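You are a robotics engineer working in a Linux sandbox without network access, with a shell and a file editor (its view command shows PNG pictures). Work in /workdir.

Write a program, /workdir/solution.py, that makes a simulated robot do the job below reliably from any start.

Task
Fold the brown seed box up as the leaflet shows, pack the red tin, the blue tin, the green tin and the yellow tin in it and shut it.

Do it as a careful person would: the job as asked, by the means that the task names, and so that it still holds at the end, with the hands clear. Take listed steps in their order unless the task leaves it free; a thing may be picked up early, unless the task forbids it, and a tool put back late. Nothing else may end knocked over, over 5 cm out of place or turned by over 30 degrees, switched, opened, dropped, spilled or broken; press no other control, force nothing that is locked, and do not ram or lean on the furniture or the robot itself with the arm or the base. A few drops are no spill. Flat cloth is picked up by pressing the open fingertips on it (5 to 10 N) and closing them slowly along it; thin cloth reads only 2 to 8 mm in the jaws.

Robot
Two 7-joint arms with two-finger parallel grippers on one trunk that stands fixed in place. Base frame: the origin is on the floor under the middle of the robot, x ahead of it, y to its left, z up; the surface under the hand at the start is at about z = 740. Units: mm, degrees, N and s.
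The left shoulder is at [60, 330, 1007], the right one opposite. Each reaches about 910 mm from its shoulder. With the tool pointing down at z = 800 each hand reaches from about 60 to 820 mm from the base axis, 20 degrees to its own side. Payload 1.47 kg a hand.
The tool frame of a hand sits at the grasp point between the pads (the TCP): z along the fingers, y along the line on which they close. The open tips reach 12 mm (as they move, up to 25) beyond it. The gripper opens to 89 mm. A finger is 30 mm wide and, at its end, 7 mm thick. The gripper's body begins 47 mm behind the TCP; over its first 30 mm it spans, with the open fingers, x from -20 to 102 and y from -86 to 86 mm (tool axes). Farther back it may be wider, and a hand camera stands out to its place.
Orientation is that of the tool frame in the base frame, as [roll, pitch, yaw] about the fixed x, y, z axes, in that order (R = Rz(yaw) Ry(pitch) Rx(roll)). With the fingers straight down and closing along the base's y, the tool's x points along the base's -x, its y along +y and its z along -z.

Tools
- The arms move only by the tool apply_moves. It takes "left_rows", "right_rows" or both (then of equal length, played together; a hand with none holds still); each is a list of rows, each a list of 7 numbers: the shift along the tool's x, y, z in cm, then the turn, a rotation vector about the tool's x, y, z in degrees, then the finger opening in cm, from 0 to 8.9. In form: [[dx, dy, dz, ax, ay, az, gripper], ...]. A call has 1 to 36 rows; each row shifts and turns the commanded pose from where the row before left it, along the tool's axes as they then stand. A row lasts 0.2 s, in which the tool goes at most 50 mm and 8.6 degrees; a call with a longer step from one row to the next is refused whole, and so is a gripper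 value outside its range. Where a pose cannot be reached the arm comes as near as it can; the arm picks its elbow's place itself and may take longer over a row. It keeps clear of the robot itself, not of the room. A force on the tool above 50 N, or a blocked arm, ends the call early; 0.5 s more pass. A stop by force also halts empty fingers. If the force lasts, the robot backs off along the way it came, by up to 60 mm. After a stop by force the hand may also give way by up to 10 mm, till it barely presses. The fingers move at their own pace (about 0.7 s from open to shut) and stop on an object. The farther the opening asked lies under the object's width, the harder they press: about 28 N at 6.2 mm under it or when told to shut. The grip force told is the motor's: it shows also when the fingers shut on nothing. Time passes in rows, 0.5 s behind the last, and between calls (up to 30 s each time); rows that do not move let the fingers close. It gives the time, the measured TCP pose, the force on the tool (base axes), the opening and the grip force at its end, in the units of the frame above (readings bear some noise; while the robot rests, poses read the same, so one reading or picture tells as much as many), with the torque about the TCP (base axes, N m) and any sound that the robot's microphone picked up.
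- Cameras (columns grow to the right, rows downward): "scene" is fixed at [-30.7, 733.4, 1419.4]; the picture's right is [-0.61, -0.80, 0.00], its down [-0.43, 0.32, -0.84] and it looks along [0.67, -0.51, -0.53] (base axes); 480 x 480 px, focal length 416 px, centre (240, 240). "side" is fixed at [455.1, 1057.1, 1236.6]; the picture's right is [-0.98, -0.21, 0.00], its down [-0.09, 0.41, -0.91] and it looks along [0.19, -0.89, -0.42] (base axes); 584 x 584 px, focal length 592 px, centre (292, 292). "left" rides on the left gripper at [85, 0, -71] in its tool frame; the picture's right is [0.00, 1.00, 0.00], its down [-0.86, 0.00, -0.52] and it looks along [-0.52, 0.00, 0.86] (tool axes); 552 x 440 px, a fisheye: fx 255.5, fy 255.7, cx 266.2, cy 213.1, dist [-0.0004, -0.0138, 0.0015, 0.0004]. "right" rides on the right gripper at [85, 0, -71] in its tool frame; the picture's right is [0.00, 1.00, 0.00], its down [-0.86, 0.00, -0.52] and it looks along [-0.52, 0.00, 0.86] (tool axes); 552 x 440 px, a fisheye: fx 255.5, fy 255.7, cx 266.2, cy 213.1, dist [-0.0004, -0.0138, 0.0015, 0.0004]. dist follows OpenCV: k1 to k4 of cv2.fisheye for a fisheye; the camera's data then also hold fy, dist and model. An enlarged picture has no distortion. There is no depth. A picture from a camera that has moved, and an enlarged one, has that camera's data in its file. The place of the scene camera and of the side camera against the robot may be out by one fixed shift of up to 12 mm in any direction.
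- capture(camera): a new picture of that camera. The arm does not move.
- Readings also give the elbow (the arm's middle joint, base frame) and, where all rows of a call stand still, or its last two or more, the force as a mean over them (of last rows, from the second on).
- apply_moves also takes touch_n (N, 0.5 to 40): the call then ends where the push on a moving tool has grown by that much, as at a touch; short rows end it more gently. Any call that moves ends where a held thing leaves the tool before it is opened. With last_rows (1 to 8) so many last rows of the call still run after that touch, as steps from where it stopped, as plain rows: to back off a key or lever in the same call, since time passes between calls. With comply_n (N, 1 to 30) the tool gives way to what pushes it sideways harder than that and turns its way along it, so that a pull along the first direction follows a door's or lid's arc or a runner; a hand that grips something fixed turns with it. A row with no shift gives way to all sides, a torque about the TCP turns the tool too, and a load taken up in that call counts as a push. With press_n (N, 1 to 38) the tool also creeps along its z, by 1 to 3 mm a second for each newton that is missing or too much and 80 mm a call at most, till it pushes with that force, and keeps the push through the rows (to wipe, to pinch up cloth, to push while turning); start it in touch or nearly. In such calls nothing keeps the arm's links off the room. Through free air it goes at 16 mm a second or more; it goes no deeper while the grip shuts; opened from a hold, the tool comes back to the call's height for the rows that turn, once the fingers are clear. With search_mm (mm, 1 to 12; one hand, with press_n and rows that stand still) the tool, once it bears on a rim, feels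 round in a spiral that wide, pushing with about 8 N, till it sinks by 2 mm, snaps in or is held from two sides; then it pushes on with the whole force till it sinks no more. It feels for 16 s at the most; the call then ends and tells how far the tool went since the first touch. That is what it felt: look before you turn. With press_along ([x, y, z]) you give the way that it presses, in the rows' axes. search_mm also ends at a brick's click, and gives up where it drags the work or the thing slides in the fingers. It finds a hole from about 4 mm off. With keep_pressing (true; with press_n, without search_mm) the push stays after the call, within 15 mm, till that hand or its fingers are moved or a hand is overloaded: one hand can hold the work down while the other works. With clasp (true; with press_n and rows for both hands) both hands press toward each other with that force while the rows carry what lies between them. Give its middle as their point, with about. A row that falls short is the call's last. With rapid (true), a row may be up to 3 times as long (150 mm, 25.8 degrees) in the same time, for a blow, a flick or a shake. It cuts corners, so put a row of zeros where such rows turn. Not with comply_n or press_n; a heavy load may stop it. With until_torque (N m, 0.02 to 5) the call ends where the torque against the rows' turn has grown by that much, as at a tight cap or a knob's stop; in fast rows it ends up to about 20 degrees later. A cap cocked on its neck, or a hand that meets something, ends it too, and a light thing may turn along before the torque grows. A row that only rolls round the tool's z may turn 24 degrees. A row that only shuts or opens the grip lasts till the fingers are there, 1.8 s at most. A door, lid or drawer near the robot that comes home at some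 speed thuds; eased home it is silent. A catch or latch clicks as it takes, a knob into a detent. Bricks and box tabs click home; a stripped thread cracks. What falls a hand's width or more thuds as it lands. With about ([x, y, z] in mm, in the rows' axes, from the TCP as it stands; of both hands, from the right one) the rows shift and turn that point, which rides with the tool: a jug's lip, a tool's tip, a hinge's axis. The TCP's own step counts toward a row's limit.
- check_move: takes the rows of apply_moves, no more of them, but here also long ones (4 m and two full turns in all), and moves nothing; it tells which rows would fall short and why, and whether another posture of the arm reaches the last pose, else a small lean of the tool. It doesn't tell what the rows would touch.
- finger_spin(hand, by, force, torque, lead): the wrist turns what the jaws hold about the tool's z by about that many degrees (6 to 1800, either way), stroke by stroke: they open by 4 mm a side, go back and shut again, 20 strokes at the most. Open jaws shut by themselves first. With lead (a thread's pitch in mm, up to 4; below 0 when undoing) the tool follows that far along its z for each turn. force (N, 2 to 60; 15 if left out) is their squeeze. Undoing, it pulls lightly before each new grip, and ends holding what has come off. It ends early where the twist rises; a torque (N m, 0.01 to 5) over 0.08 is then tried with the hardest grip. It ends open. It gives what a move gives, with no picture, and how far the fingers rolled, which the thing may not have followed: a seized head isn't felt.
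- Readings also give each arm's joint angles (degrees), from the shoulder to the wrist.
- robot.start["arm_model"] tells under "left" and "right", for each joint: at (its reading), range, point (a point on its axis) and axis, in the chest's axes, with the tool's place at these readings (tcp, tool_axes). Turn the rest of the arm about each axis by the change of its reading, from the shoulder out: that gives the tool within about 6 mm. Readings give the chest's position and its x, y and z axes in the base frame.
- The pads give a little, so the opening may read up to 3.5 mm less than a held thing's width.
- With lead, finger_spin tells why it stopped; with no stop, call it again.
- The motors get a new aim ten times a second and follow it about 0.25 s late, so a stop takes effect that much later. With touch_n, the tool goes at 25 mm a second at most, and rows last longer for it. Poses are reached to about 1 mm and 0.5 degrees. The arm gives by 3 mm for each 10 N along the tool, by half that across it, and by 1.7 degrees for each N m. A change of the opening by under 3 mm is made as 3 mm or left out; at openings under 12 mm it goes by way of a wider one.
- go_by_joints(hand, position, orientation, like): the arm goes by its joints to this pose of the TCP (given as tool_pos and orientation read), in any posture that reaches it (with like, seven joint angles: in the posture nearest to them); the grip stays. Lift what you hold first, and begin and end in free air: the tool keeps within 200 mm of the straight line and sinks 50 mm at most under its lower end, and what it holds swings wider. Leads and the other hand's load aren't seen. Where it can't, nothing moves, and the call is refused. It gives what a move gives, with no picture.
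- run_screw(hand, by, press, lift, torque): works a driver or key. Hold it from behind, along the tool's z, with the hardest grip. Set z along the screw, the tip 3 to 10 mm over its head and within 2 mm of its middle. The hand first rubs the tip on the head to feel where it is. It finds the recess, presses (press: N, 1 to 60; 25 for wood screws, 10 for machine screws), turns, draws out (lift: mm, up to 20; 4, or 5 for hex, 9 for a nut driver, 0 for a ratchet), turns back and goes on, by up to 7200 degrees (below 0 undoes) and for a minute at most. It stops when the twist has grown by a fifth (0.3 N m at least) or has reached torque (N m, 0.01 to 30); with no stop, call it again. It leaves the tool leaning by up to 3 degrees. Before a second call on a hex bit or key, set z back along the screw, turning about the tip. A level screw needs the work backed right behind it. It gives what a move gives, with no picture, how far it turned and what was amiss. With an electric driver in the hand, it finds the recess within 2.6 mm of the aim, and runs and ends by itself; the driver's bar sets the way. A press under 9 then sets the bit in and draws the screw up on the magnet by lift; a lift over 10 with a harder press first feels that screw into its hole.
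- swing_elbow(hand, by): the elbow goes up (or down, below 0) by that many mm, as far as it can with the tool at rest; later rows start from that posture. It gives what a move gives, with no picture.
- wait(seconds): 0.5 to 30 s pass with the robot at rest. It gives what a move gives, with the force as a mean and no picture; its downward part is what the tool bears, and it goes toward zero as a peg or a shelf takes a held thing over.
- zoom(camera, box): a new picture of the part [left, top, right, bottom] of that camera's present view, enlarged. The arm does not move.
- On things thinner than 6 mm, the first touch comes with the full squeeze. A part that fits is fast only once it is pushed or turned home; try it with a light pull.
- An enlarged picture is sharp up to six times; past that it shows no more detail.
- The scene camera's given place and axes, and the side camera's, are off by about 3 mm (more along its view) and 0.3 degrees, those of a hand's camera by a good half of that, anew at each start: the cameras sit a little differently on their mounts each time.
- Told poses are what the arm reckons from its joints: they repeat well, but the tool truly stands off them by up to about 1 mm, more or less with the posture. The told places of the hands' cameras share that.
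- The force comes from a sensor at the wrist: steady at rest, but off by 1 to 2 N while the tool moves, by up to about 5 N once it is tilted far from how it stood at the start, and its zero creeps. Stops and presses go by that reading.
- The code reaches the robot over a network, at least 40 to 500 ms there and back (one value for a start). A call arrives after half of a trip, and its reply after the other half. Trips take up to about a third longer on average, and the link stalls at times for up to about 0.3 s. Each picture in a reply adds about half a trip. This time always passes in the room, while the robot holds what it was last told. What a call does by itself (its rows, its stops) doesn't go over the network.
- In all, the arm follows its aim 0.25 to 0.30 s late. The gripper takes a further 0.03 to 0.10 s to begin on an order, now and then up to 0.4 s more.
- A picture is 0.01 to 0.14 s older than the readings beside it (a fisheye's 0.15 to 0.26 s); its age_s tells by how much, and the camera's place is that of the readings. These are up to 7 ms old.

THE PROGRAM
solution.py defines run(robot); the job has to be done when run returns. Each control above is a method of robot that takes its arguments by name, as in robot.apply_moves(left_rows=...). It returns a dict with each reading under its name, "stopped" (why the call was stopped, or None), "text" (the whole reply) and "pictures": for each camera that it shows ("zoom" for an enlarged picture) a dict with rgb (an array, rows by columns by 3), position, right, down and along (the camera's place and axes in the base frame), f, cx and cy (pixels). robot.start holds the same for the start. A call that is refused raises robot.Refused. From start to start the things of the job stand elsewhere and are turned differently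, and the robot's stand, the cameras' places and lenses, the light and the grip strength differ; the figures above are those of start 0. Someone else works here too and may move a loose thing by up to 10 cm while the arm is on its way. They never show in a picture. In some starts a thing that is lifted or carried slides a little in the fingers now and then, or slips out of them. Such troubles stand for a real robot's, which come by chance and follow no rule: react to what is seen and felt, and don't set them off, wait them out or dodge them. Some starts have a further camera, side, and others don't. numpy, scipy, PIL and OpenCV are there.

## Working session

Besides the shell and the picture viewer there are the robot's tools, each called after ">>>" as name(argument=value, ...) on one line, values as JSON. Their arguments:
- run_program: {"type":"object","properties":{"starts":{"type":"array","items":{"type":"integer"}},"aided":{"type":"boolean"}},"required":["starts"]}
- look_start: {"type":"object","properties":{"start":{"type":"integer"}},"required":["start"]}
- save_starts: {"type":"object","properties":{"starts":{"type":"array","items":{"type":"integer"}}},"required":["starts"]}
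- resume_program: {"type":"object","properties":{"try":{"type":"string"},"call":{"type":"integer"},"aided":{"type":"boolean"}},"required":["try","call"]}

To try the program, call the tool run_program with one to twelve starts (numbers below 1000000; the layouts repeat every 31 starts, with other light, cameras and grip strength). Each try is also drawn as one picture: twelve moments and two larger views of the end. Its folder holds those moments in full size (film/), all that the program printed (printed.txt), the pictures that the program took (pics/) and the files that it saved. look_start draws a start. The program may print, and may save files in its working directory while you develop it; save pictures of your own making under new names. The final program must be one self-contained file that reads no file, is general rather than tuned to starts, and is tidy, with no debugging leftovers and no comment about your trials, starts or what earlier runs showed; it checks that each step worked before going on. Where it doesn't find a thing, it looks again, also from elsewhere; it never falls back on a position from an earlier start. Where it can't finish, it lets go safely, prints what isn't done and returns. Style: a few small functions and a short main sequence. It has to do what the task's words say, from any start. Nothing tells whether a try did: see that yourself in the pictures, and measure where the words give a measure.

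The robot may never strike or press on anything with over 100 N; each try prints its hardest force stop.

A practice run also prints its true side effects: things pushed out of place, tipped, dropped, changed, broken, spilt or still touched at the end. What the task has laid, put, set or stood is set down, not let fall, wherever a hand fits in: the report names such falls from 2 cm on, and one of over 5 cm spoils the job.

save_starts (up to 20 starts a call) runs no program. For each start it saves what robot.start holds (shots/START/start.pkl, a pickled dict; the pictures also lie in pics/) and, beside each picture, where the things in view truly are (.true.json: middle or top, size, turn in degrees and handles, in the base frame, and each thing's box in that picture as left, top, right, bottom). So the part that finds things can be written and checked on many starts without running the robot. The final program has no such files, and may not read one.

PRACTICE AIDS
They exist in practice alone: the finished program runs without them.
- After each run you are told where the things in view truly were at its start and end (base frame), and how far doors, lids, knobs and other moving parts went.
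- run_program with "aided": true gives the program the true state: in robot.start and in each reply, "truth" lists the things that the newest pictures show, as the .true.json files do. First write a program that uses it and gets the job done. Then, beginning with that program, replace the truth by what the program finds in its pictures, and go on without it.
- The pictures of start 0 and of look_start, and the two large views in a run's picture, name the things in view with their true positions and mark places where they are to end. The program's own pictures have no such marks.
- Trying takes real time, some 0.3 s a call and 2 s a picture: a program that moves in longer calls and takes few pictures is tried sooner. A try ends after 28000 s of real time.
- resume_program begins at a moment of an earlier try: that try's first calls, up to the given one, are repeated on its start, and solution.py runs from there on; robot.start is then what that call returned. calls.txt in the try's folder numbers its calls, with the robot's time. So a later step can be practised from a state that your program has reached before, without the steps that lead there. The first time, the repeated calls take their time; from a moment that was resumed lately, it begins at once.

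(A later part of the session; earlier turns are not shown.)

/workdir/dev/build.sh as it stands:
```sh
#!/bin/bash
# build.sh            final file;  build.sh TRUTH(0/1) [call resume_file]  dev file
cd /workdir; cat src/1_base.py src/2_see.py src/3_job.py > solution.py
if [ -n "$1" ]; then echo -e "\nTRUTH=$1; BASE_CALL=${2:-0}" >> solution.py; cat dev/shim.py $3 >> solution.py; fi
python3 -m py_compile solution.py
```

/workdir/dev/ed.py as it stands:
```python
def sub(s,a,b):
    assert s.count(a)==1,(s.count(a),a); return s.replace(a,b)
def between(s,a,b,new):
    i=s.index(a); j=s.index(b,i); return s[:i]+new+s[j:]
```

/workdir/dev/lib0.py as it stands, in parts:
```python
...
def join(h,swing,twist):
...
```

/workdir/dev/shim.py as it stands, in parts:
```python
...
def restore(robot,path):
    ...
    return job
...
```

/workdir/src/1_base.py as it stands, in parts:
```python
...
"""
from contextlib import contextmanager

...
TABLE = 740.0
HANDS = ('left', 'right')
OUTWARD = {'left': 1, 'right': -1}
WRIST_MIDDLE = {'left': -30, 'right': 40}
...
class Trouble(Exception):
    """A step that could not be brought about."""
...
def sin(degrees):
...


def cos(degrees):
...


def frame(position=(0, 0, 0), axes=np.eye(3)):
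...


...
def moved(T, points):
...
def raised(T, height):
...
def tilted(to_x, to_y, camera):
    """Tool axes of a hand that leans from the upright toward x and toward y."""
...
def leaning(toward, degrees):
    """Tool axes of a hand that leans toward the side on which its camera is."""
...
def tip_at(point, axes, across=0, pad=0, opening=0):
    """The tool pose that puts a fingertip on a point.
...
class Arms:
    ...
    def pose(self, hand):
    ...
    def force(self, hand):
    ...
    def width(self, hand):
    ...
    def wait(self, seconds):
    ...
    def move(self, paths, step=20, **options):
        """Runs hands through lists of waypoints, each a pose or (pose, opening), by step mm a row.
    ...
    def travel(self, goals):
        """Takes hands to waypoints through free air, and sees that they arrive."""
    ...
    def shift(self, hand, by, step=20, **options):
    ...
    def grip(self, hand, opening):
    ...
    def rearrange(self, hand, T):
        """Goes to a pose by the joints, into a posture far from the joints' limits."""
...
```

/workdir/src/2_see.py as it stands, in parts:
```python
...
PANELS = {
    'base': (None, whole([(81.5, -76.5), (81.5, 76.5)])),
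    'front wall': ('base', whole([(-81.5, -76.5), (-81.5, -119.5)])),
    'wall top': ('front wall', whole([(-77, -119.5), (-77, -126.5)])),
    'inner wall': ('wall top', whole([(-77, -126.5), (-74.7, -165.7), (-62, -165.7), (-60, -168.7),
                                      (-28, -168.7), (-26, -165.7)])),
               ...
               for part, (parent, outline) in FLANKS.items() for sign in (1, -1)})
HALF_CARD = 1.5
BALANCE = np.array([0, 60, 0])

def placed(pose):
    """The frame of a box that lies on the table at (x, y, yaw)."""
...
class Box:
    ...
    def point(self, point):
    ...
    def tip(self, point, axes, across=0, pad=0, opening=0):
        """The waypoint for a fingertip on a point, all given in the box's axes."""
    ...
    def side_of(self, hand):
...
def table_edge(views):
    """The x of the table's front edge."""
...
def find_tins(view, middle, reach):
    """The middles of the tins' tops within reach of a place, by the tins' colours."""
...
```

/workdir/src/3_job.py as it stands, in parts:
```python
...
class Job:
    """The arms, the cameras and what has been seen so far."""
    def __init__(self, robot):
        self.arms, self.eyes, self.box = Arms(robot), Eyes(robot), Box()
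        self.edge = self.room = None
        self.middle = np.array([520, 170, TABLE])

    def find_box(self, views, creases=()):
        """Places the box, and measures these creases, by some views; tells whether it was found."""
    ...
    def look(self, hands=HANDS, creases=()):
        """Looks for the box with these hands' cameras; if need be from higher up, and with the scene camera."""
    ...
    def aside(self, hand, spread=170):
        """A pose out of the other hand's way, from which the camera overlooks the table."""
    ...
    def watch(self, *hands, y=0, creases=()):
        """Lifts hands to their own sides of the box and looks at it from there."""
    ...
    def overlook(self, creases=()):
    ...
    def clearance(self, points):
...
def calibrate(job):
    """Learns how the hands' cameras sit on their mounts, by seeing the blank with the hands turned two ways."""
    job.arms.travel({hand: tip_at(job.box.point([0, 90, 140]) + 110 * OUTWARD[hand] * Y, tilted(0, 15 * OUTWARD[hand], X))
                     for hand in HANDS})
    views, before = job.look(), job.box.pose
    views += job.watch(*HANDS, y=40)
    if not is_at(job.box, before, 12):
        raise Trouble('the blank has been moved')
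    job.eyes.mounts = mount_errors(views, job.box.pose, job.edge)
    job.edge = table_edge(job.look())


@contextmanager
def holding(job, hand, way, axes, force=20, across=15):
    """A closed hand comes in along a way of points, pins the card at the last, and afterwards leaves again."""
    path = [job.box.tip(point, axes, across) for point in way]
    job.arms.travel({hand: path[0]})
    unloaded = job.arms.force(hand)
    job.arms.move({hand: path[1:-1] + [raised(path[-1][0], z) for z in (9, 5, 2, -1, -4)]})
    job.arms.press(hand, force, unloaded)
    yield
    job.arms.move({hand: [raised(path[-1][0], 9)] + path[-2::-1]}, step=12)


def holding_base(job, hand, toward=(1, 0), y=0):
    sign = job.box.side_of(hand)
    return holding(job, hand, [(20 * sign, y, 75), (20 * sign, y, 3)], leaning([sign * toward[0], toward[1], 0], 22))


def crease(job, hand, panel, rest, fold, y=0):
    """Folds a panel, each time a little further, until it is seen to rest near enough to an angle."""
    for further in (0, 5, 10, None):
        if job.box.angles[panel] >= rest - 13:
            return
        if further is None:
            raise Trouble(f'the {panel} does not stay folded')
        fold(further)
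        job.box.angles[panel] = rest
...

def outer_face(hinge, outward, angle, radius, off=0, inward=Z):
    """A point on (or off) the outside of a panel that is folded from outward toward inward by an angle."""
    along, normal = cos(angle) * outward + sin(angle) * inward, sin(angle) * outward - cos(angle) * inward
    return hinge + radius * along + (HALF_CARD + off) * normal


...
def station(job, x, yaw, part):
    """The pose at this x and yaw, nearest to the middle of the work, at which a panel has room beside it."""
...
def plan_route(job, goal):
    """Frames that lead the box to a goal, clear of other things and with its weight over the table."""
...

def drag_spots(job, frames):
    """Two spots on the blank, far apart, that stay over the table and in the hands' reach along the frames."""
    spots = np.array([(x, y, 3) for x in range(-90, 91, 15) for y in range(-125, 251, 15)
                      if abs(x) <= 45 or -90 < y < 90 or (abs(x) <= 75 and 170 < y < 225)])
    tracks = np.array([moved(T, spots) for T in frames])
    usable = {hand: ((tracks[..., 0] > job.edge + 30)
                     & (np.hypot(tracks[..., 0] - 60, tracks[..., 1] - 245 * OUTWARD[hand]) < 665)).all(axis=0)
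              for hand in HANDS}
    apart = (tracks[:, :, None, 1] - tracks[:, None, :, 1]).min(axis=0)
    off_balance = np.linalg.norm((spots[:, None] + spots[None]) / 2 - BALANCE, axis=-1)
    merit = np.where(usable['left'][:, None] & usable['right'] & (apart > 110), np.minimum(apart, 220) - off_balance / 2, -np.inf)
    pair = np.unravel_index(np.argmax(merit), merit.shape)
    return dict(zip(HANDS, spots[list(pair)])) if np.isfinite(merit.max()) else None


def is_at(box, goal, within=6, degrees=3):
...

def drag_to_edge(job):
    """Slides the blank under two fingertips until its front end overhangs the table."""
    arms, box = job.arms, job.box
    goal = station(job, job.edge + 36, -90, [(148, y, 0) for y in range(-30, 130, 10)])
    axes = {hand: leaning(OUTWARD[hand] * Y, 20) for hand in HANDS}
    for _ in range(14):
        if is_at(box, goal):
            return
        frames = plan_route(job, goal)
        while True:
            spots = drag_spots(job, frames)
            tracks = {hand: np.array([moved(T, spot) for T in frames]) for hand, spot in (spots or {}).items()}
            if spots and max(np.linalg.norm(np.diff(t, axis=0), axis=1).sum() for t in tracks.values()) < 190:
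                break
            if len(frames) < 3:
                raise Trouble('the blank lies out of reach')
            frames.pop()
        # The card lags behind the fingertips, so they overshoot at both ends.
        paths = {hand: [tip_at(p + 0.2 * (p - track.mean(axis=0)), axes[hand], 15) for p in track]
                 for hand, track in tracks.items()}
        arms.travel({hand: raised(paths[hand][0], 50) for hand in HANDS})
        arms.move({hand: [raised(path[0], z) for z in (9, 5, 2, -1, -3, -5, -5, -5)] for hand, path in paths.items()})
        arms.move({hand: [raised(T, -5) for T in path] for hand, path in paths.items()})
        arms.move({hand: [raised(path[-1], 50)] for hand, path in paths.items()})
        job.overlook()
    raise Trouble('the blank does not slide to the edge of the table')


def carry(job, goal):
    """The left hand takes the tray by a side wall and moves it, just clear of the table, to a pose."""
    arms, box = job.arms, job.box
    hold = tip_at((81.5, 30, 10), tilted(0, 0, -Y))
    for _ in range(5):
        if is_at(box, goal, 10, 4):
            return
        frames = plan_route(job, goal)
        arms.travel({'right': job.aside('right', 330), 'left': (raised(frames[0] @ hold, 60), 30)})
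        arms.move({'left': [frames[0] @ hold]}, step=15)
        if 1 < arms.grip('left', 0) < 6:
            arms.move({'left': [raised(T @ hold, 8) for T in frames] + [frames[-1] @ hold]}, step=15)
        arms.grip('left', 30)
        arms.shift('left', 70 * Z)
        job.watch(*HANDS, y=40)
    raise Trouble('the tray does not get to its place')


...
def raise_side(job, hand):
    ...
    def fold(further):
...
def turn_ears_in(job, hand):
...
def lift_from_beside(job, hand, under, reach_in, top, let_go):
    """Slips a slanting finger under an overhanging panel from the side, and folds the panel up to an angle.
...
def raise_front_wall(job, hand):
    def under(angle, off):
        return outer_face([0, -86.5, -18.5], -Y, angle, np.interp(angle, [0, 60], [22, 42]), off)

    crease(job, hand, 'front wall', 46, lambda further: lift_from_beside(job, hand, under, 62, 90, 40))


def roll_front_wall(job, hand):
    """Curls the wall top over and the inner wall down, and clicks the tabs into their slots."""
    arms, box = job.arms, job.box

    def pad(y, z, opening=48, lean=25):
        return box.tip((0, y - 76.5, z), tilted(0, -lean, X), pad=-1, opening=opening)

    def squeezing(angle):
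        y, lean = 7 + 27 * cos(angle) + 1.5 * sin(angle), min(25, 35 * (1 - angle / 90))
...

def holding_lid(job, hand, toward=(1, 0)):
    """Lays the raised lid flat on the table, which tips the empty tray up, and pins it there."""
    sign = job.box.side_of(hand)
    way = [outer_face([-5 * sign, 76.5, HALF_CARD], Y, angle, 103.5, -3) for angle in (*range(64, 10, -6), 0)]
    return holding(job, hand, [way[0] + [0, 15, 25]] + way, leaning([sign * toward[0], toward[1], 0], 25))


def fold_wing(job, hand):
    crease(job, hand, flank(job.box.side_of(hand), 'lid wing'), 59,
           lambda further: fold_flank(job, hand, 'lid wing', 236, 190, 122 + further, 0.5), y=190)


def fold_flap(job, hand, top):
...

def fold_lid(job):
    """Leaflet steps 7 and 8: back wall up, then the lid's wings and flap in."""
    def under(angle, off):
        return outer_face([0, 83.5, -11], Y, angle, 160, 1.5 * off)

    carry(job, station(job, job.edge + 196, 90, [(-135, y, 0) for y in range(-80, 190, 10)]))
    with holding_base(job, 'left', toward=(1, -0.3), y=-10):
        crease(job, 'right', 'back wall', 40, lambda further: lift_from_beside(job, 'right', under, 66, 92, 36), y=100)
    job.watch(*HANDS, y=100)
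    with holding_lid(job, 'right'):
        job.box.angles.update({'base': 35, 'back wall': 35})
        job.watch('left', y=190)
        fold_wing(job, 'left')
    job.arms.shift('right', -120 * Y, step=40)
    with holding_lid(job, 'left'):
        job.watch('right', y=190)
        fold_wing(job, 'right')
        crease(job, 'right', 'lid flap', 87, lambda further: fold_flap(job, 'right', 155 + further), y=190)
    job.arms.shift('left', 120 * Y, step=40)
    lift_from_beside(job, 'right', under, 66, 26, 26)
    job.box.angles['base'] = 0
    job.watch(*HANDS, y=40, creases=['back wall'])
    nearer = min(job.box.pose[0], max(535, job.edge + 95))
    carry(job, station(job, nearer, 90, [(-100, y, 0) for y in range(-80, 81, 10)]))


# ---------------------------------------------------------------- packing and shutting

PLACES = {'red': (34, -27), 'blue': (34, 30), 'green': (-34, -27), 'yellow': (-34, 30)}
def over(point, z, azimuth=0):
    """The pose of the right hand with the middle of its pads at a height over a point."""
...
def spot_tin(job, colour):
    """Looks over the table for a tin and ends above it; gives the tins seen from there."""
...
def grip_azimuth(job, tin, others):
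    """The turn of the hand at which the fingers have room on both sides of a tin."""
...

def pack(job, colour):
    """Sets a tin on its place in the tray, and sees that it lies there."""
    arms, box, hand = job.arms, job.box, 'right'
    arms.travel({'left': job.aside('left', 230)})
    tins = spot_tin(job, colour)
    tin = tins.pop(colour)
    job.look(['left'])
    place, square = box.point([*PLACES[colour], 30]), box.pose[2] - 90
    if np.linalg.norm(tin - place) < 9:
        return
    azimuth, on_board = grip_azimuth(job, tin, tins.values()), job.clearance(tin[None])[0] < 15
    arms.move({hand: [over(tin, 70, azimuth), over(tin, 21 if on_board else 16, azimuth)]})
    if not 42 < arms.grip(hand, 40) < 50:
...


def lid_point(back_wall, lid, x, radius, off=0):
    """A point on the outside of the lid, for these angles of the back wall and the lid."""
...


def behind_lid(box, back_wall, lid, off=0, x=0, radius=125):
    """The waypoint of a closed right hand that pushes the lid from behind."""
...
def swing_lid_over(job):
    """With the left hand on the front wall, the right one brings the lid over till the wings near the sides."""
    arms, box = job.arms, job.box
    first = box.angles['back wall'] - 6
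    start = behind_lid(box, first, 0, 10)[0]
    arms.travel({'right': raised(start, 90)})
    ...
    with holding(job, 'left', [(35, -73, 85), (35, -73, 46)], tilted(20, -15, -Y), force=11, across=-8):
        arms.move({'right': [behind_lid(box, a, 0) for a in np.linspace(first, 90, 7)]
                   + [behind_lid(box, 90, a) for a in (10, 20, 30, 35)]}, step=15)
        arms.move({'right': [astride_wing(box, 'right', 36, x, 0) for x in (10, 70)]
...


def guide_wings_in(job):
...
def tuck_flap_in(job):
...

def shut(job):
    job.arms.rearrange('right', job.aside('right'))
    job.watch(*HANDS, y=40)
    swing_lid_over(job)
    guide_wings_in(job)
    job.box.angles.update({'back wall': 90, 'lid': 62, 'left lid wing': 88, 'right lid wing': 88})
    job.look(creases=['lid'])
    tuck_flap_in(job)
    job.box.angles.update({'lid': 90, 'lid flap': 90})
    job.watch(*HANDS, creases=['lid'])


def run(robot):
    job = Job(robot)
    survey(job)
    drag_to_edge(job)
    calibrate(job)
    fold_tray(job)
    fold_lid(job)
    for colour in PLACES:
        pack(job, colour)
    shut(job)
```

```bash
cd /workdir && grep -E "RES|rror" runs/048*/log.txt; head -12 runs/048*/log.txt
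```

```text
RES slow [-20  15 -12] [-8.  6. -6.]
RES slow [ 20 -15  12] [ 16. -10.   8.]
RES fast [-20  15 -12] [-10.   7.  -6.]
RES fast [ 20 -15  12] [16. -9.  8.]
RES ears slow [-20  15 -12] [-11.   9.  -7.]
RES ears slow [ 20 -15  12] [14. -9.  7.]
RES ears fast [-20  15 -12] [-11.   9.  -7.]
RES ears fast [ 20 -15  12] [10. -7.  5.]
RES wide fast [-20  15 -12] [-7.  8. -5.]
RES wide fast [ 20 -15  12] [ 12. -10.   6.]
RES ears fast deep [-20  15 -12] [-11.   9.  -7.]
RES ears fast deep [ 20 -15  12] [15. -9.  7.]
RES fast deep [-20  15 -12] [-9.  7. -5.]
RES fast deep [ 20 -15  12] [15. -9.  7.]
37 t65 go<resume lF-4,0,11 rF-3,-2,8 box=458,149,741,-72,0
38 t70 go<resume lF-2,-4,11 rF4,0,7 box=450,154,741,-77,0
39 t72 go<resume box=449,155,742,-78,0
RES slow [-20  15 -12] [-8.  6. -6.]
43 t76 go<resume lF-4,0,12 rF-3,-3,10 box=449,155,741,-78,0
44 t80 go<resume lF1,3,8 rF-4,0,8 box=465,146,741,-70,0
45 t82 go<resume box=465,145,742,-70,0
RES slow [ 20 -15  12] [ 16. -10.   8.]
49 t86 go<resume lF-4,0,10 rF-3,-2,9 box=465,145,741,-70,0
50 t87 go<resume lF-2,-3,10 rF3,-1,7 box=456,152,741,-76,0
51 t88 go<resume box=455,152,741,-76,0
RES fast [-20  15 -12] [-10.   7.  -6.]
```

```bash
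cd /workdir && cat > dev/r_drag.py <<'E'

def resume(robot):
    job=restore(robot,'/workdir/runs/047_start29/look_033.pkl'); arms,box=job.arms,job.box
    def true():
        robot.capture(camera='left'); b=robot.box; box.pose=np.array([b[0],b[1],b[3]],float); return box.pose.copy()
    def go(name,d0,spots=[(-90,60),(90,60)],n=4,depth=-5,lean=20,op=0,cam=False):
      axes = {hand: tilted(0,lean*OUTWARD[hand],X) if cam else leaning(OUTWARD[hand] * Y, lean) for hand in HANDS}
      for d in (np.array(d0),-np.array(d0)):
        p0=true(); frames=[placed(p0+d*t) for t in np.linspace(0,1,n)]
        paths={h:[tip_at(moved(T,[*s,3+7*sin(lean)*cam]),axes[h],0 if cam else 15,0,op) for T in frames] for h,s in zip(HANDS,spots)}
        arms.travel({hand: (raised(paths[hand][0], 30),op) for hand in HANDS})
        arms.move({hand: [raised(path[0], z) for z in (9, 5, 2, -1, depth,depth,depth)] for hand, path in paths.items()})
        arms.move({hand: [raised(T, depth) for T in path] for hand, path in paths.items()})
        o=[(arms.force(h),(arms.pose(h)-arms.aim[h])[:3,3]) for h in HANDS]
        arms.move({hand: [raised(path[-1], 50)] for hand, path in paths.items()})
        print('RES',name,d,true()-p0,*o[0],*o[1])
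    go('x',(40,0,0)); go('y',(0,40,0)); go('rot',(0,0,-20)); go('x light',(40,0,0),depth=-2)
    go('x flat',(40,0,0),lean=0); go('rot flat',(0,0,-20),lean=0); go('x cam',(40,0,0),cam=True); go('rot cam',(0,0,-20),cam=True)
    go('x open',(40,0,0),op=30); go('rot open',(0,0,-20),op=30); go('x 40',(40,0,0),lean=40); go('x 5',(40,0,0),lean=6); go('x10',(10,0,0))
E
dev/build.sh 1 33 dev/r_drag.py
```

```text
(no output)
```

>>> resume_program(try="047_start29", call=33, aided=true)

```text
start 29: the program ran to its end; ended at 240 s after 161 calls; force stops 0; side effects: none; picture: runs/049_start29/film.png
truly, at the start (base frame, mm): brown seed box middle [637.0, 185.0, 741.0], turned 22.0 degrees; tin middle [620.0, -110.0, 758.0], turned -151.0 degrees; brown seed box inside top [636.0, 187.0, 743.0], turned 22.0 degrees; tin middle [557.0, -165.0, 758.0], turned -142.0 degrees; tin middle [676.0, -173.0, 758.0], turned -133.0 degrees; tin middle [613.0, -228.0, 758.0], turned -124.0 degrees; brown seed box left back ear middle [505.0, 237.0, 741.0], turned to 0.0 degrees (shut 90.0, open 0.0); tin board middle [617.0, -169.0, 745.0], turned -139.0 degrees; brown seed box left side middle [541.0, 147.0, 741.0], turned to 0.0 degrees (shut 90.0, open 0.0); brown seed box left lid wing middle [477.0, 330.0, 741.0], turned to 0.0 degrees (shut 90.0, open 0.0); brown seed box back wall middle [600.0, 276.0, 741.0], turned to -0.0 degrees (shut 90.0, open 0.0); brown seed box left front ear middle [579.0, 54.0, 741.0], turned to -0.0 degrees (shut 90.0, open 0.0); brown seed box lid middle [565.0, 363.0, 741.0], turned to 0.0 degrees (shut 90.0, open 0.0); brown seed box front wall middle [674.0, 94.0, 741.0], turned to -0.0 degrees (shut 90.0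, open 0.0); brown seed box lid flap middle [531.0, 445.0, 741.0], turned to 0.0 degrees (shut 90.0, open 0.0); brown seed box wall top middle [683.0, 71.0, 741.0], turned to -0.0 degrees (shut 90.0, open 0.0)
truly, at the end (base frame, mm): brown seed box middle [513.0, 158.0, 742.0], turned -73.0 degrees; tin middle [620.0, -110.0, 758.0], turned -151.0 degrees; brown seed box inside top [514.0, 159.0, 743.0], turned -73.0 degrees; tin middle [557.0, -165.0, 758.0], turned -142.0 degrees; tin middle [676.0, -173.0, 758.0], turned -133.0 degrees; tin middle [613.0, -228.0, 758.0], turned -124.0 degrees; brown seed box right back ear middle [636.0, 88.0, 742.0], turned to 0.1 degrees (shut 90.0, open 0.0); brown seed box left back ear middle [576.0, 285.0, 742.0], turned to 0.1 degrees (shut 90.0, open 0.0); brown seed box left side middle [483.0, 257.0, 742.0], turned to -0.0 degrees (shut 90.0, open 0.0); brown seed box right side middle [543.0, 59.0, 742.0], turned to 0.0 degrees (shut 90.0, open 0.0); brown seed box back wall middle [607.0, 187.0, 742.0], turned to 0.0 degrees (shut 90.0, open 0.0); brown seed box right lid wing middle [726.0, 126.0, 742.0], turned to 0.1 degrees (shut 90.0, open 0.0); brown seed box left lid wing middle [671.0, 304.0, 742.0], turned to 0.1 degrees (shut 90.0, open 0.0); brown seed box left front ear middle [387.0, 227.0, 742.0], turned to 0.1 degrees (shut 90.0, open 0.0); brown seed box lid middle [696.0, 214.0, 742.0], turned to -0.0 degrees (shut 90.0, open 0.0); brown seed box right front ear middle [447.0, 30.0, 742.0], turned to 0.1 degrees (shut 90.0, open 0.0)
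truly, parts that move: brown seed box left back ear turns from 90 (shut) to 0 (open) degrees: 0 at the start, 0 to 0.2 on the way, 0.1 at the end; brown seed box left side turns from 90 (shut) to 0 (open) degrees: 0 at the start, 0 to 0.1 on the way, -0 at the end; brown seed box left lid wing turns from 90 (shut) to 0 (open) degrees: 0 at the start, 0 to 0.1 on the way, 0.1 at the end; brown seed box back wall turns from 90 (shut) to 0 (open) degrees: -0 at the start, -0 to -0 on the way, 0 at the end; brown seed box left front ear turns from 90 (shut) to 0 (open) degrees: -0 at the start, -0 to 0.1 on the way, 0.1 at the end; brown seed box lid turns from 90 (shut) to 0 (open) degrees: 0 at the start, 0 to 0 on the way, -0 at the end; brown seed box front wall turns from 90 (shut) to 0 (open) degrees: -0 at the start, -0 to 0.2 on the way, 0.1 at the end; brown seed box lid flap turns from 90 (shut) to 0 (open) degrees: 0 at the start, 0 to 0 on the way, 0 at the end
```

```bash
cd /workdir && grep -E "RES|rror|reach" runs/049*/log.txt | tr -s ' '
```

```text
RES x [40 0 0] [37. 0. 0.] [-5.2 0.5 12.1] [-0.1 0.4 4.6] [-3.8 -1. 8.7] [-1.3 1.6 5.4]
RES x [-40 0 0] [-32. 0. 1.] [ 3. -0.1 8.1] [4.8 0.1 4.7] [ 2.7 -0.4 5.4] [ 4. -0.5 5.6]
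RES y [ 0 40 0] [ 1. 35. 0.] [-0.8 -4.9 10.8] [ 2.4 -4. 4.9] [ 0.2 -3.8 7.9] [ 2.4 -2. 5.4]
RES y [ 0 -40 0] [ 2. -33. -1.] [-0.1 3.5 10.4] [3.1 2.5 4.9] [-0.1 3.3 6.7] [-0.1 3.7 5.7]
RES rot [ 0 0 -20] [ 5. -5. -12.] [-4.1 2.4 11.6] [1.1 1.3 4.8] [2.4 1.8 6.1] [3.1 1.5 5.4]
RES rot [ 0 0 20] [-1. 5. 12.] [ 4.4 -1.3 7.6] [ 4.8 -1.3 4.8] [-2.5 -3.4 9. ] [ 0.2 -0.4 5.4]
RES x light [40 0 0] [35. 0. 0.] [-2.9 0.2 6.8] [ 0.3 -1. 1.9] [-3.1 -0.5 6.3] [-1.5 1.2 2.6]
RES x light [-40 0 0] [-31. 0. 1.] [1.7 0.5 4.7] [ 2.3 -0.4 2. ] [ 1.6 -0.1 3.7] [ 1.6 -0.6 2.7]
RES x flat [40 0 0] [32. 0. 0.] [-4.8 0.1 12.4] [ 0.4 -0.8 5.2] [-4.6 -0.1 8.4] [-0.8 1.6 6. ]
RES x flat [-40 0 0] [-30. -1. 1.] [ 4.1 0. 11. ] [ 5.7 -1.6 5.1] [ 2.5 -0.9 6.9] [ 3.7 -0.6 5.8]
RES rot flat [ 0 0 -20] [10. -7. -8.] [-4.9 1.7 10.5] [0.2 0.7 5.3] [2.6 1. 5.7] [3.4 1.3 5.9]
RES rot flat [ 0 0 20] [0. 8. 5.] [ 3.6 -0.5 5.2] [ 4. -0.9 5.5] [-3.2 -3.8 9.4] [ 1.3 -1.4 5.8]
RES x cam [40 0 0] [35. 1. 0.] [-4.2 1. 8.9] [-0.9 0.5 3.8] [-2.9 -0.9 8.1] [-0.8 0.7 4.5]
RES x cam [-40 0 0] [-33. 1. 0.] [1.5 0. 5.7] [2.3 0.9 3.8] [ 2.1 -0.8 5.1] [ 3.9 -0.2 4.3]
RES rot cam [ 0 0 -20] [ 1. -8. -10.] [-4. 2.7 9.7] [-0.5 1. 3.9] [1.8 1.9 4.7] [3.3 1.2 4.4]
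RES rot cam [ 0 0 20] [ 0. 9. 10.] [ 2.8 -0.8 5.4] [ 2.7 -0.2 3.8] [-3.7 -3.5 8.8] [ 0.4 -0.4 4.5]
RES x open [40 0 0] [29. 1. 0.] [-4. 0.1 10.3] [-0.8 -0.2 4.6] [-3.8 -0.2 7.5] [-1.2 1.8 5.5]
RES x open [-40 0 0] [-24. 0. 0.] [2.9 0.1 6.7] [2.9 0.3 4.5] [ 2.4 -0.3 6.2] [ 4.3 -0.2 5.5]
RES rot open [ 0 0 -20] [ 9. -8. -9.] [-3.7 3. 10.7] [-1. 2.2 4.2] [2.3 1.4 6.4] [3.4 1.5 5.3]
RES rot open [ 0 0 20] [0. 8. 8.] [2.6 0.3 7. ] [ 4.1 -0.3 4.5] [-3. -5.2 9.1] [ 1.7 -2.2 5.3]
RES x 40 [40 0 0] [36. 1. 0.] [-5.3 1.6 11.2] [-1. 0.4 4.5] [-4.7 -1.4 9.3] [-0.3 1.7 5.3]
RES x 40 [-40 0 0] [-32. 0. 1.] [3.4 0.6 8.3] [4.5 0.5 4.6] [ 3.5 -0.1 7.3] [4.9 0.2 5.6]
RES x 5 [40 0 0] [36. 1. 0.] [-4.3 0.6 10.3] [-0.8 -1.1 4.6] [-4.7 -0.6 9.3] [-0.9 2.4 5.6]
RES x 5 [-40 0 0] [-32. 0. 0.] [2.7 0.1 6.4] [3.9 0.6 5.1] [ 2.8 -1. 7.2] [4.7 0.4 5.7]
RES x10 [10 0 0] [9. 1. 0.] [-3.5 1.3 9.8] [0.4 1.3 4.7] [-3.3 -1.7 7.6] [-0.1 1.9 5.4]
RES x10 [-10 0 0] [-6. 0. 0.] [ 3.1 -0.1 7.7] [4.7 0.7 5. ] [ 2.6 -0.4 5.6] [4.4 0.6 5.6]
```

```bash
cd /workdir
cp src/3_job.py dev/3_job_047.py
cat > /tmp/p.py <<'E'
exec(open('dev/ed.py').read())
s=open('src/3_job.py').read()
s=sub(s,"""        self.middle = np.array([520, 170, TABLE])
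""","""        self.middle = np.array([520, 170, TABLE])
        self.in_work = []
""")
s=between(s,"def holding_base(","def outer_face(",'''@contextmanager
def holding_base(job, hand, toward=(1, 0), y=0):
    """One hand pins the base, and the other one looks whether the box is still where it was seen."""
    sign, before = job.box.side_of(hand), job.box.pose
    with holding(job, hand, [(20 * sign, y, 75), (20 * sign, y, 3)], leaning([sign * toward[0], toward[1], 0], 22)):
        job.watch(OTHER[hand])
        if not is_at(job.box, before, 12, 6):
            raise Trouble('the box has been moved')
        yield


def crease(job, hand, panel, rest, fold, y=0):
    """Folds a panel, each time a little further, until it is seen to rest near enough to an angle."""
    job.in_work = [panel]
    for further in (0, 5, 10, None):
        if job.box.angles[panel] >= rest - 13:
            return
        if further is None:
            raise Trouble(f'the {panel} does not stay folded')
        fold(further)
        job.box.angles[panel] = rest
        job.watch(hand, y=y, creases=[panel])


''')
s=between(s,"def drag_spots(","    tracks = np.array",'''def drag_spots(job, frames):
    """Two spots on the blank, far apart, that stay over the table and in the hands' reach along the frames."""
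    flat = max(job.box.angles.values()) < 10
    spots = np.array([(x, y, 3) for x in range(-90, 91, 15) for y in range(-125, 251, 15)
                      if (abs(x) <= 75 and 170 < y < 225) or (flat and (abs(x) <= 45 or abs(y) < 90))])
''')
s=between(s,"def drag_to_edge(","def carry(",'''def length_of(track):
    return np.linalg.norm(np.diff(track, axis=0), axis=1).sum()


def drag_tracks(job, goal):
    """The ways of two spots on the blank along as much of its route as one stroke can cover."""
    frames = plan_route(job, goal)
    for end in range(len(frames), 1, -1):
        spots = drag_spots(job, frames[:end]) or {}
        tracks = {hand: np.array([moved(T, spot) for T in frames[:end]]) for hand, spot in spots.items()}
        if tracks and max(map(length_of, tracks.values())) < 190:
            return tracks
    raise Trouble('the blank lies out of reach')


def drag(arms, tracks):
    """Presses two fingertips on the card and draws them along. The card lags, so they overshoot at both ends."""
    paths = {}
    for hand, track in tracks.items():
        stretched = track + (track - track.mean(axis=0)) * (0.2 + 8 / max(length_of(track), 14))
        paths[hand] = [tip_at(point, leaning(OUTWARD[hand] * Y, 20), 15) for point in stretched]
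    arms.travel({hand: raised(paths[hand][0], 60) for hand in HANDS})
    unloaded = {hand: arms.force(hand)[2] for hand in HANDS}
    arms.move({hand: [raised(paths[hand][0], z) for z in (9, 5, 2, -1, -3, -5, -5)] for hand in HANDS})
    depth = {hand: 5 + np.clip((10 + unloaded[hand] - arms.force(hand)[2]) / 2, -3, 3) for hand in HANDS}
    arms.move({hand: [raised(T, -depth[hand]) for T in paths[hand]] for hand in HANDS})
    arms.move({hand: [raised(paths[hand][-1], 60)] for hand in HANDS})


def drag_to_edge(job):
    """Slides the blank until its front end overhangs the table, unless it lies there."""
    goal = station(job, job.edge + 35, -90, [(148, y, 0) for y in range(-30, 130, 10)])
    for stroke in range(16):
        if is_at(job.box, goal, 5 if stroke else 13, 3 if stroke else 5):
            return
        drag(job.arms, drag_tracks(job, goal))
        job.overlook()
    raise Trouble('the blank does not slide to the edge of the table')


''')
s=sub(s,"    job.edge = table_edge(job.look())\n","    job.look()\n")
s=between(s,"def roll_front_wall(","def holding_lid(",'''def at_front_wall(box, y, z, opening=0, lean=25):
    """The waypoint with the inner finger's pad at this place, counted from the front wall's crease."""
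    return box.tip((0, y - 76.5, z), tilted(0, -lean, X), pad=-1, opening=opening)


def on_inner_wall(box, stages, opening):
    """The path of a fingertip that takes front wall, wall top and inner wall through these triples of angles."""
    path = []
    for front, top, inner in np.cumsum(np.vstack([np.linspace(a, b, 5) for a, b in zip(stages, stages[1:])]), axis=1):
        hinge = outer_face(outer_face(HALF_CARD * Z, -Y, front, 43, -HALF_CARD), -Y, top, 7, -HALF_CARD)
        path.append(at_front_wall(box, *outer_face(hinge, -Y, inner, 25.5, 7 * max(0, sin(inner + 25)))[1:], opening))
    return path


def crease_wall_top(job, hand):
    """Pushes the front wall upright and its top over. The fingers stay shut, as one alone would give way."""
    arms, box = job.arms, job.box
    arms.travel({hand: at_front_wall(box, -85, 110, lean=0)})
    arms.travel({hand: at_front_wall(box, -88, 42, lean=0)})
    arms.move({hand: [at_front_wall(box, -89 * cos(a) - 9, 89 * sin(a) - 7.5, lean=np.interp(a, [35, 80], [0, 20]))
                      for a in range(30, 86, 5)]})
    arms.move({hand: on_inner_wall(box, [(90, 5, 0), (90, 90, 0), (90, 90, 12)], 0)}, step=4)
    arms.wait(2)
    back = on_inner_wall(box, [(90, 90, 0), (80, 65, 0), (40, 40, 0)], 0)
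    arms.move({hand: back + [raised(back[-1][0], 50)]}, step=10)


def squeeze_inner_wall(job, hand):
    """One finger rolls the inner wall over; then both squeeze it against the front wall."""
    arms, box = job.arms, job.box

    def squeezing(angle):
        y, lean = 7 + 27 * cos(angle) + 1.5 * sin(angle), min(25, 35 * (1 - angle / 90))
        return at_front_wall(box, y - 2 * cos(angle), 44.5 - 32 * sin(angle) + 1.5 * cos(angle), (y + 1.5) / cos(lean), lean)

    front, top, inner = (box.angles[panel] for panel in FRONT)
    path = on_inner_wall(box, [(front - 14, top, inner), (88, min(90, top + 22), inner), (90, 90, inner),
                               (90, 90, max(inner, 26))], 48)
    arms.travel({hand: (raised(path[0][0], 50), 48)})
    arms.move({hand: path[:1]})
    arms.move({hand: path}, step=5)
    arms.move({hand: [squeezing(a) for a in range(30, 91, 15) for _ in range(3)]}, step=5)
    # The tabs scrape on the base till the wall is eased up a little.
    for _ in range(8):
        if arms.grip(hand, 3) < 12:
            arms.grip(hand, 35)
            arms.shift(hand, 45 * Z)
            box.angles.update({panel: 90 for panel in PANELS if box.angles[panel]}, **dict(zip(FRONT, (90, 82, 97))))
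            return
        arms.shift(hand, 2 * Z)
    raise Trouble('the inner wall does not go down')


def roll_front_wall(job, hand):
    """Folds the wall top over and the inner wall down, and presses the tabs into their slots."""
    crease(job, hand, 'wall top', 45, lambda _: crease_wall_top(job, hand))
    job.in_work = FRONT
    if job.box.angles['front wall'] < 80:
        squeeze_inner_wall(job, hand)
    for x in (0, 44, -20):
        if job.arms.clicks < 2 or x == 0:
            with holding(job, hand, [(x, -73, 62), (x, -73, 46)], tilted(0, 0, X), force=19, across=0):
                job.arms.wait(1)
    job.watch(hand, creases=['front wall'])
    if job.box.angles['front wall'] < 80:
        raise Trouble('the tabs do not hold the front wall')


def fold_first_side(job):
    drag_to_edge(job)
    if not job.eyes.mounts:
        calibrate(job)
    with holding_base(job, 'left'):
        raise_side(job, 'right')
    job.watch(*HANDS)


def fold_second_side(job):
    drag_to_edge(job)
    with holding_base(job, 'right'):
        raise_side(job, 'left')
        turn_ears_in(job, 'left')
    job.watch(*HANDS)


def fold_front(job):
    drag_to_edge(job)
    with holding_base(job, 'left', toward=(0.6, 0.8), y=25):
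        if job.box.angles['front wall'] < 30:
            turn_ears_in(job, 'right')
        raise_front_wall(job, 'right')
        roll_front_wall(job, 'right')
    job.watch(*HANDS)


def under_lid(angle, off):
    return outer_face([0, 83.5, -11], Y, angle, 160, 1.5 * off)


def raise_back_wall(job):
    """Turns the tray round so that the lid overhangs the table, and lifts the back wall by the lid."""
    carry(job, station(job, job.edge + 196, 90, [(-135, y, 0) for y in range(-80, 190, 10)]))
    with holding_base(job, 'left', toward=(1, -0.3), y=-10):
        crease(job, 'right', 'back wall', 40, lambda _: lift_from_beside(job, 'right', under_lid, 66, 92, 36), y=100)
    job.watch(*HANDS, y=100)


''')
s=sub(s,"46, lambda further: lift_from","46, lambda _: lift_from")
s=between(s,"def holding_lid(","def fold_wing(",'''@contextmanager
def holding_lid(job, hand):
    """Lays the raised lid flat on the table, which tips the empty tray up for good, and pins it there."""
    sign = job.box.side_of(hand)
    way = [outer_face([-5 * sign, 76.5, HALF_CARD], Y, angle, 103.5, -3) for angle in (*range(64, 10, -6), 0)]
    with holding(job, hand, [way[0] + [0, 15, 25]] + way, leaning(sign * X, 25)):
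        job.box.angles.update({'base': 35, 'back wall': 35})
        job.watch(OTHER[hand], y=190)
        yield
    job.arms.shift(hand, 120 * OUTWARD[hand] * Y, step=40)


''')
s=between(s,"def fold_lid(","# ---------------------------------------------------------------- packing",'''def fold_first_wing(job):
    with holding_lid(job, 'right'):
        fold_wing(job, 'left')


def fold_second_wing_and_flap(job):
    with holding_lid(job, 'left'):
        fold_wing(job, 'right')
        crease(job, 'right', 'lid flap', 87, lambda further: fold_flap(job, 'right', 155 + further), y=190)


def right_the_tray(job):
    """Lifts the lid a little, so that the tipped tray settles on its base again."""
    job.in_work = ['base']
    if job.box.angles['base'] > 15:
        lift_from_beside(job, 'right', under_lid, 66, 26, 26)
    job.box.angles['base'] = 0
    job.watch(*HANDS, y=40, creases=['back wall'])
    if job.box.angles['back wall'] < 20:
        job.box.angles.update({'base': 35, 'back wall': 35})
        raise Trouble('the tray stays tipped')


def bring_near(job):
    """Carries the tray to where both hands reach all of it, unless it stands there."""
    x = np.clip(job.box.pose[0], job.edge + 95, max(535, job.edge + 95))
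    carry(job, station(job, max(x, 510), 90, [(-100, y, 0) for y in range(-80, 81, 10)]))


''')
s=between(s,"def pack(","def lid_point(",'''def packed(job):
    """Looks into the tray; gives the colours of the tins that lie on their places."""
    job.arms.travel({'left': job.aside('left', 230), 'right': (over(job.box.point([0, 0, 0]), 110), 68)})
    tins = find_tins(job.look()[1], job.box.pose, 120)
    return [colour for colour, tin in tins.items() if np.linalg.norm(tin - job.box.point([*PLACES[colour], 30])) < 10]


def pick_tin(job, colour):
    """Takes hold of a tin where it lies; gives the height of the pads' middle above its bottom."""
    tins = spot_tin(job, colour)
    tin = tins.pop(colour)
    azimuth, on_board = grip_azimuth(job, tin, tins.values()), job.clearance(tin[None])[0] < 15
    job.arms.move({'right': [(over(tin, z, azimuth), 62) for z in (70, 50)]})
    job.arms.move({'right': [over(tin, 21 if on_board else 17, azimuth)]}, step=5, touch_n=8)
    if job.arms.now['stopped'] or not 42 < job.arms.grip('right', 40) < 50:
        raise Trouble(f'the fingers miss the {colour} tin')


def pack(job, colour):
    """Sets a tin on its place in the tray, carrying it no higher than the walls demand."""
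    arms, box = job.arms, job.box
    job.in_work = []
    bring_near(job)
    if colour in packed(job):
        return
    pick_tin(job, colour)
    place, square = box.point([*PLACES[colour], 30]), box.pose[2] - 90
    arms.move({'right': [raised(arms.aim['right'], 43), over(place, 65, square)]}, step=25)
    arms.move({'right': [over(place, 12, square)]}, step=4, touch_n=3)
    if arms.pose('right')[2, 3] > over(place, 29)[2, 3]:
        arms.move({'right': [over(place, 65, square)]})
    arms.move({'right': [(arms.aim['right'], 54)] * 3 + [over(place, 80, square)]})
    if colour not in packed(job):
        raise Trouble(f'the {colour} tin is not on its place in the box')


''')
s=between(s,"def pick_tin(","def lid_point(",'''def pick_tin(job, colour):
    """Closes the right hand on a tin where it lies."""
    tins = spot_tin(job, colour)
    tin = tins.pop(colour)
    azimuth, on_board = grip_azimuth(job, tin, tins.values()), job.clearance(tin[None])[0] < 15
    job.arms.move({'right': [(over(tin, z, azimuth), 62) for z in (70, 50)]})
    job.arms.move({'right': [over(tin, 21 if on_board else 18, azimuth)]}, step=5, touch_n=8)
    if job.arms.now['stopped'] or not 42 < job.arms.grip('right', 40) < 50:
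        raise Trouble(f'the fingers miss the {colour} tin')


def set_tin_down(job, colour):
    """Carries the tin just over the wall and lowers it on its place; where something is in the way, back again."""
    arms, box = job.arms, job.box
    taken = arms.aim['right']
    for low in (over(box.point([*PLACES[colour], 0]), 18, box.pose[2] - 90), taken):
        above = [raised(T, over((0, 0), 64)[2, 3] - T[2, 3]) for T in (arms.aim['right'], low)]
        arms.move({'right': above}, step=25)
        arms.move({'right': [raised(low, -6)]}, step=4, touch_n=3)
        if arms.pose('right')[2, 3] < low[2, 3] + 12:
            break
    arms.grip('right', 54)
    arms.shift('right', 60 * Z)


def pack(job):
    """Packs tins until all four are seen on their places in the tray."""
    job.in_work = []
    for _ in range(3 * len(PLACES)):
        inside = packed(job)
        bring_near(job)
        missing = [colour for colour in PLACES if colour not in inside]
        if not missing:
            return
        job.arms.travel({'left': job.aside('left', 230)})
        pick_tin(job, missing[0])
        set_tin_down(job, missing[0])
    raise Trouble('the tins do not get to their places')


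''')
s=sub(s,'''    first = box.angles['back wall'] - 6
    start = behind_lid(box, first, 0, 10)[0]''','''    first, lid = box.angles['back wall'] - 6, min(box.angles['lid'], 35)
    start = behind_lid(box, first, lid, 10)[0]''')
s=sub(s,'''[behind_lid(box, a, 0) for a in np.linspace(first, 90, 7)]
                   + [behind_lid(box, 90, a) for a in (10, 20, 30, 35)]''','''[behind_lid(box, a, lid) for a in np.linspace(first, 90, 7)]
                   + [behind_lid(box, 90, a) for a in np.linspace(lid, 35, 5)[1:]]''')
s=s[:s.index("def shut(job):")]+'''def shut(job):
    """Shuts the lid with its wings and its flap inside the walls, where they hold it."""
    angles = job.box.angles
    job.in_work = ['back wall', 'lid']
    job.arms.rearrange('right', job.aside('right'))
    job.watch(*HANDS, y=40)
    if angles['back wall'] + angles['lid'] < 140:
        bring_near(job)
        swing_lid_over(job)
        guide_wings_in(job)
        angles.update({'back wall': 90, 'lid': 62})
        job.look(creases=job.in_work)
    if angles['back wall'] + angles['lid'] < 140:
        raise Trouble('the wings of the lid do not go in')
    tuck_flap_in(job)
    angles.update({'lid': 90, 'lid flap': 90, 'left lid wing': 90, 'right lid wing': 90})
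    job.watch(*HANDS, creases=['lid'])
    if angles['back wall'] + angles['lid'] < 175:
        raise Trouble('the lid does not stay shut')


# ---------------------------------------------------------------- the job

STEPS = {
    'find the blank': survey,
    'fold one side up': fold_first_side,
    'fold the other side up and its ears in': fold_second_side,
    'fold the other ears in and the front wall up, over and down': fold_front,
    'fold the back wall up': raise_back_wall,
    'fold one wing of the lid in': fold_first_wing,
    'fold the other wing and the flap in': fold_second_wing_and_flap,
    'set the tray upright': right_the_tray,
    'pack the four tins': pack,
    'shut the lid': shut,
}


def let_go(arms):
    """Sets down what a hand holds, and draws both hands back along their fingers."""
    for hand in sorted(HANDS, key=lambda hand: arms.force(hand)[2]):
        if arms.width(hand) > arms.jaw[hand] + 1.5:
            arms.shift(hand, -60 * Z, step=4, touch_n=3)
        if arms.width(hand) > 1:
            arms.grip(hand, min(89, arms.width(hand) + 12))
        T = arms.pose(hand)
        arms.move({hand: [T @ frame(Z * min(0, T[2, 3] - TABLE - 160))]}, step=12)


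def attempt(job, step):
    """Runs a step. After trouble the hands let go, look again and take it up from where it stands."""
    troubles = (Trouble, job.arms.robot.Refused)
    for again in range(5):
        try:
            if again and job.room is not None:
                for hand in HANDS:
                    job.arms.rearrange(hand, job.aside(hand))
                job.overlook(job.in_work)
            step(job)
            return True
        except troubles as trouble:
            print('Trouble:', trouble)
            with suppress(*troubles):
                let_go(job.arms)
                job.arms.travel({hand: job.aside(hand) for hand in HANDS})
    return False


def run(robot):
    job, to_do = Job(robot), list(STEPS)
    while to_do and attempt(job, STEPS[to_do[0]]):
        to_do.pop(0)
    print('Not done: ' + '; '.join(to_do) if to_do else 'The box is folded, packed and shut.')
'''
open('src/3_job.py','w').write(s)
s=open('src/1_base.py').read()
s=sub(s,"import contextmanager","import contextmanager, suppress")
s=sub(s,"OUTWARD = {","OTHER = {'left': 'right', 'right': 'left'}\nOUTWARD = {")
open('src/1_base.py','w').write(s)
s=open('src/2_see.py').read()
s=sub(s,"HALF_CARD = 1.5\n","FRONT = ['front wall', 'wall top', 'inner wall']\nHALF_CARD = 1.5\n")
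open('src/2_see.py','w').write(s)
E
python3 /tmp/p.py && dev/build.sh 1
```

```text
(no output)
```

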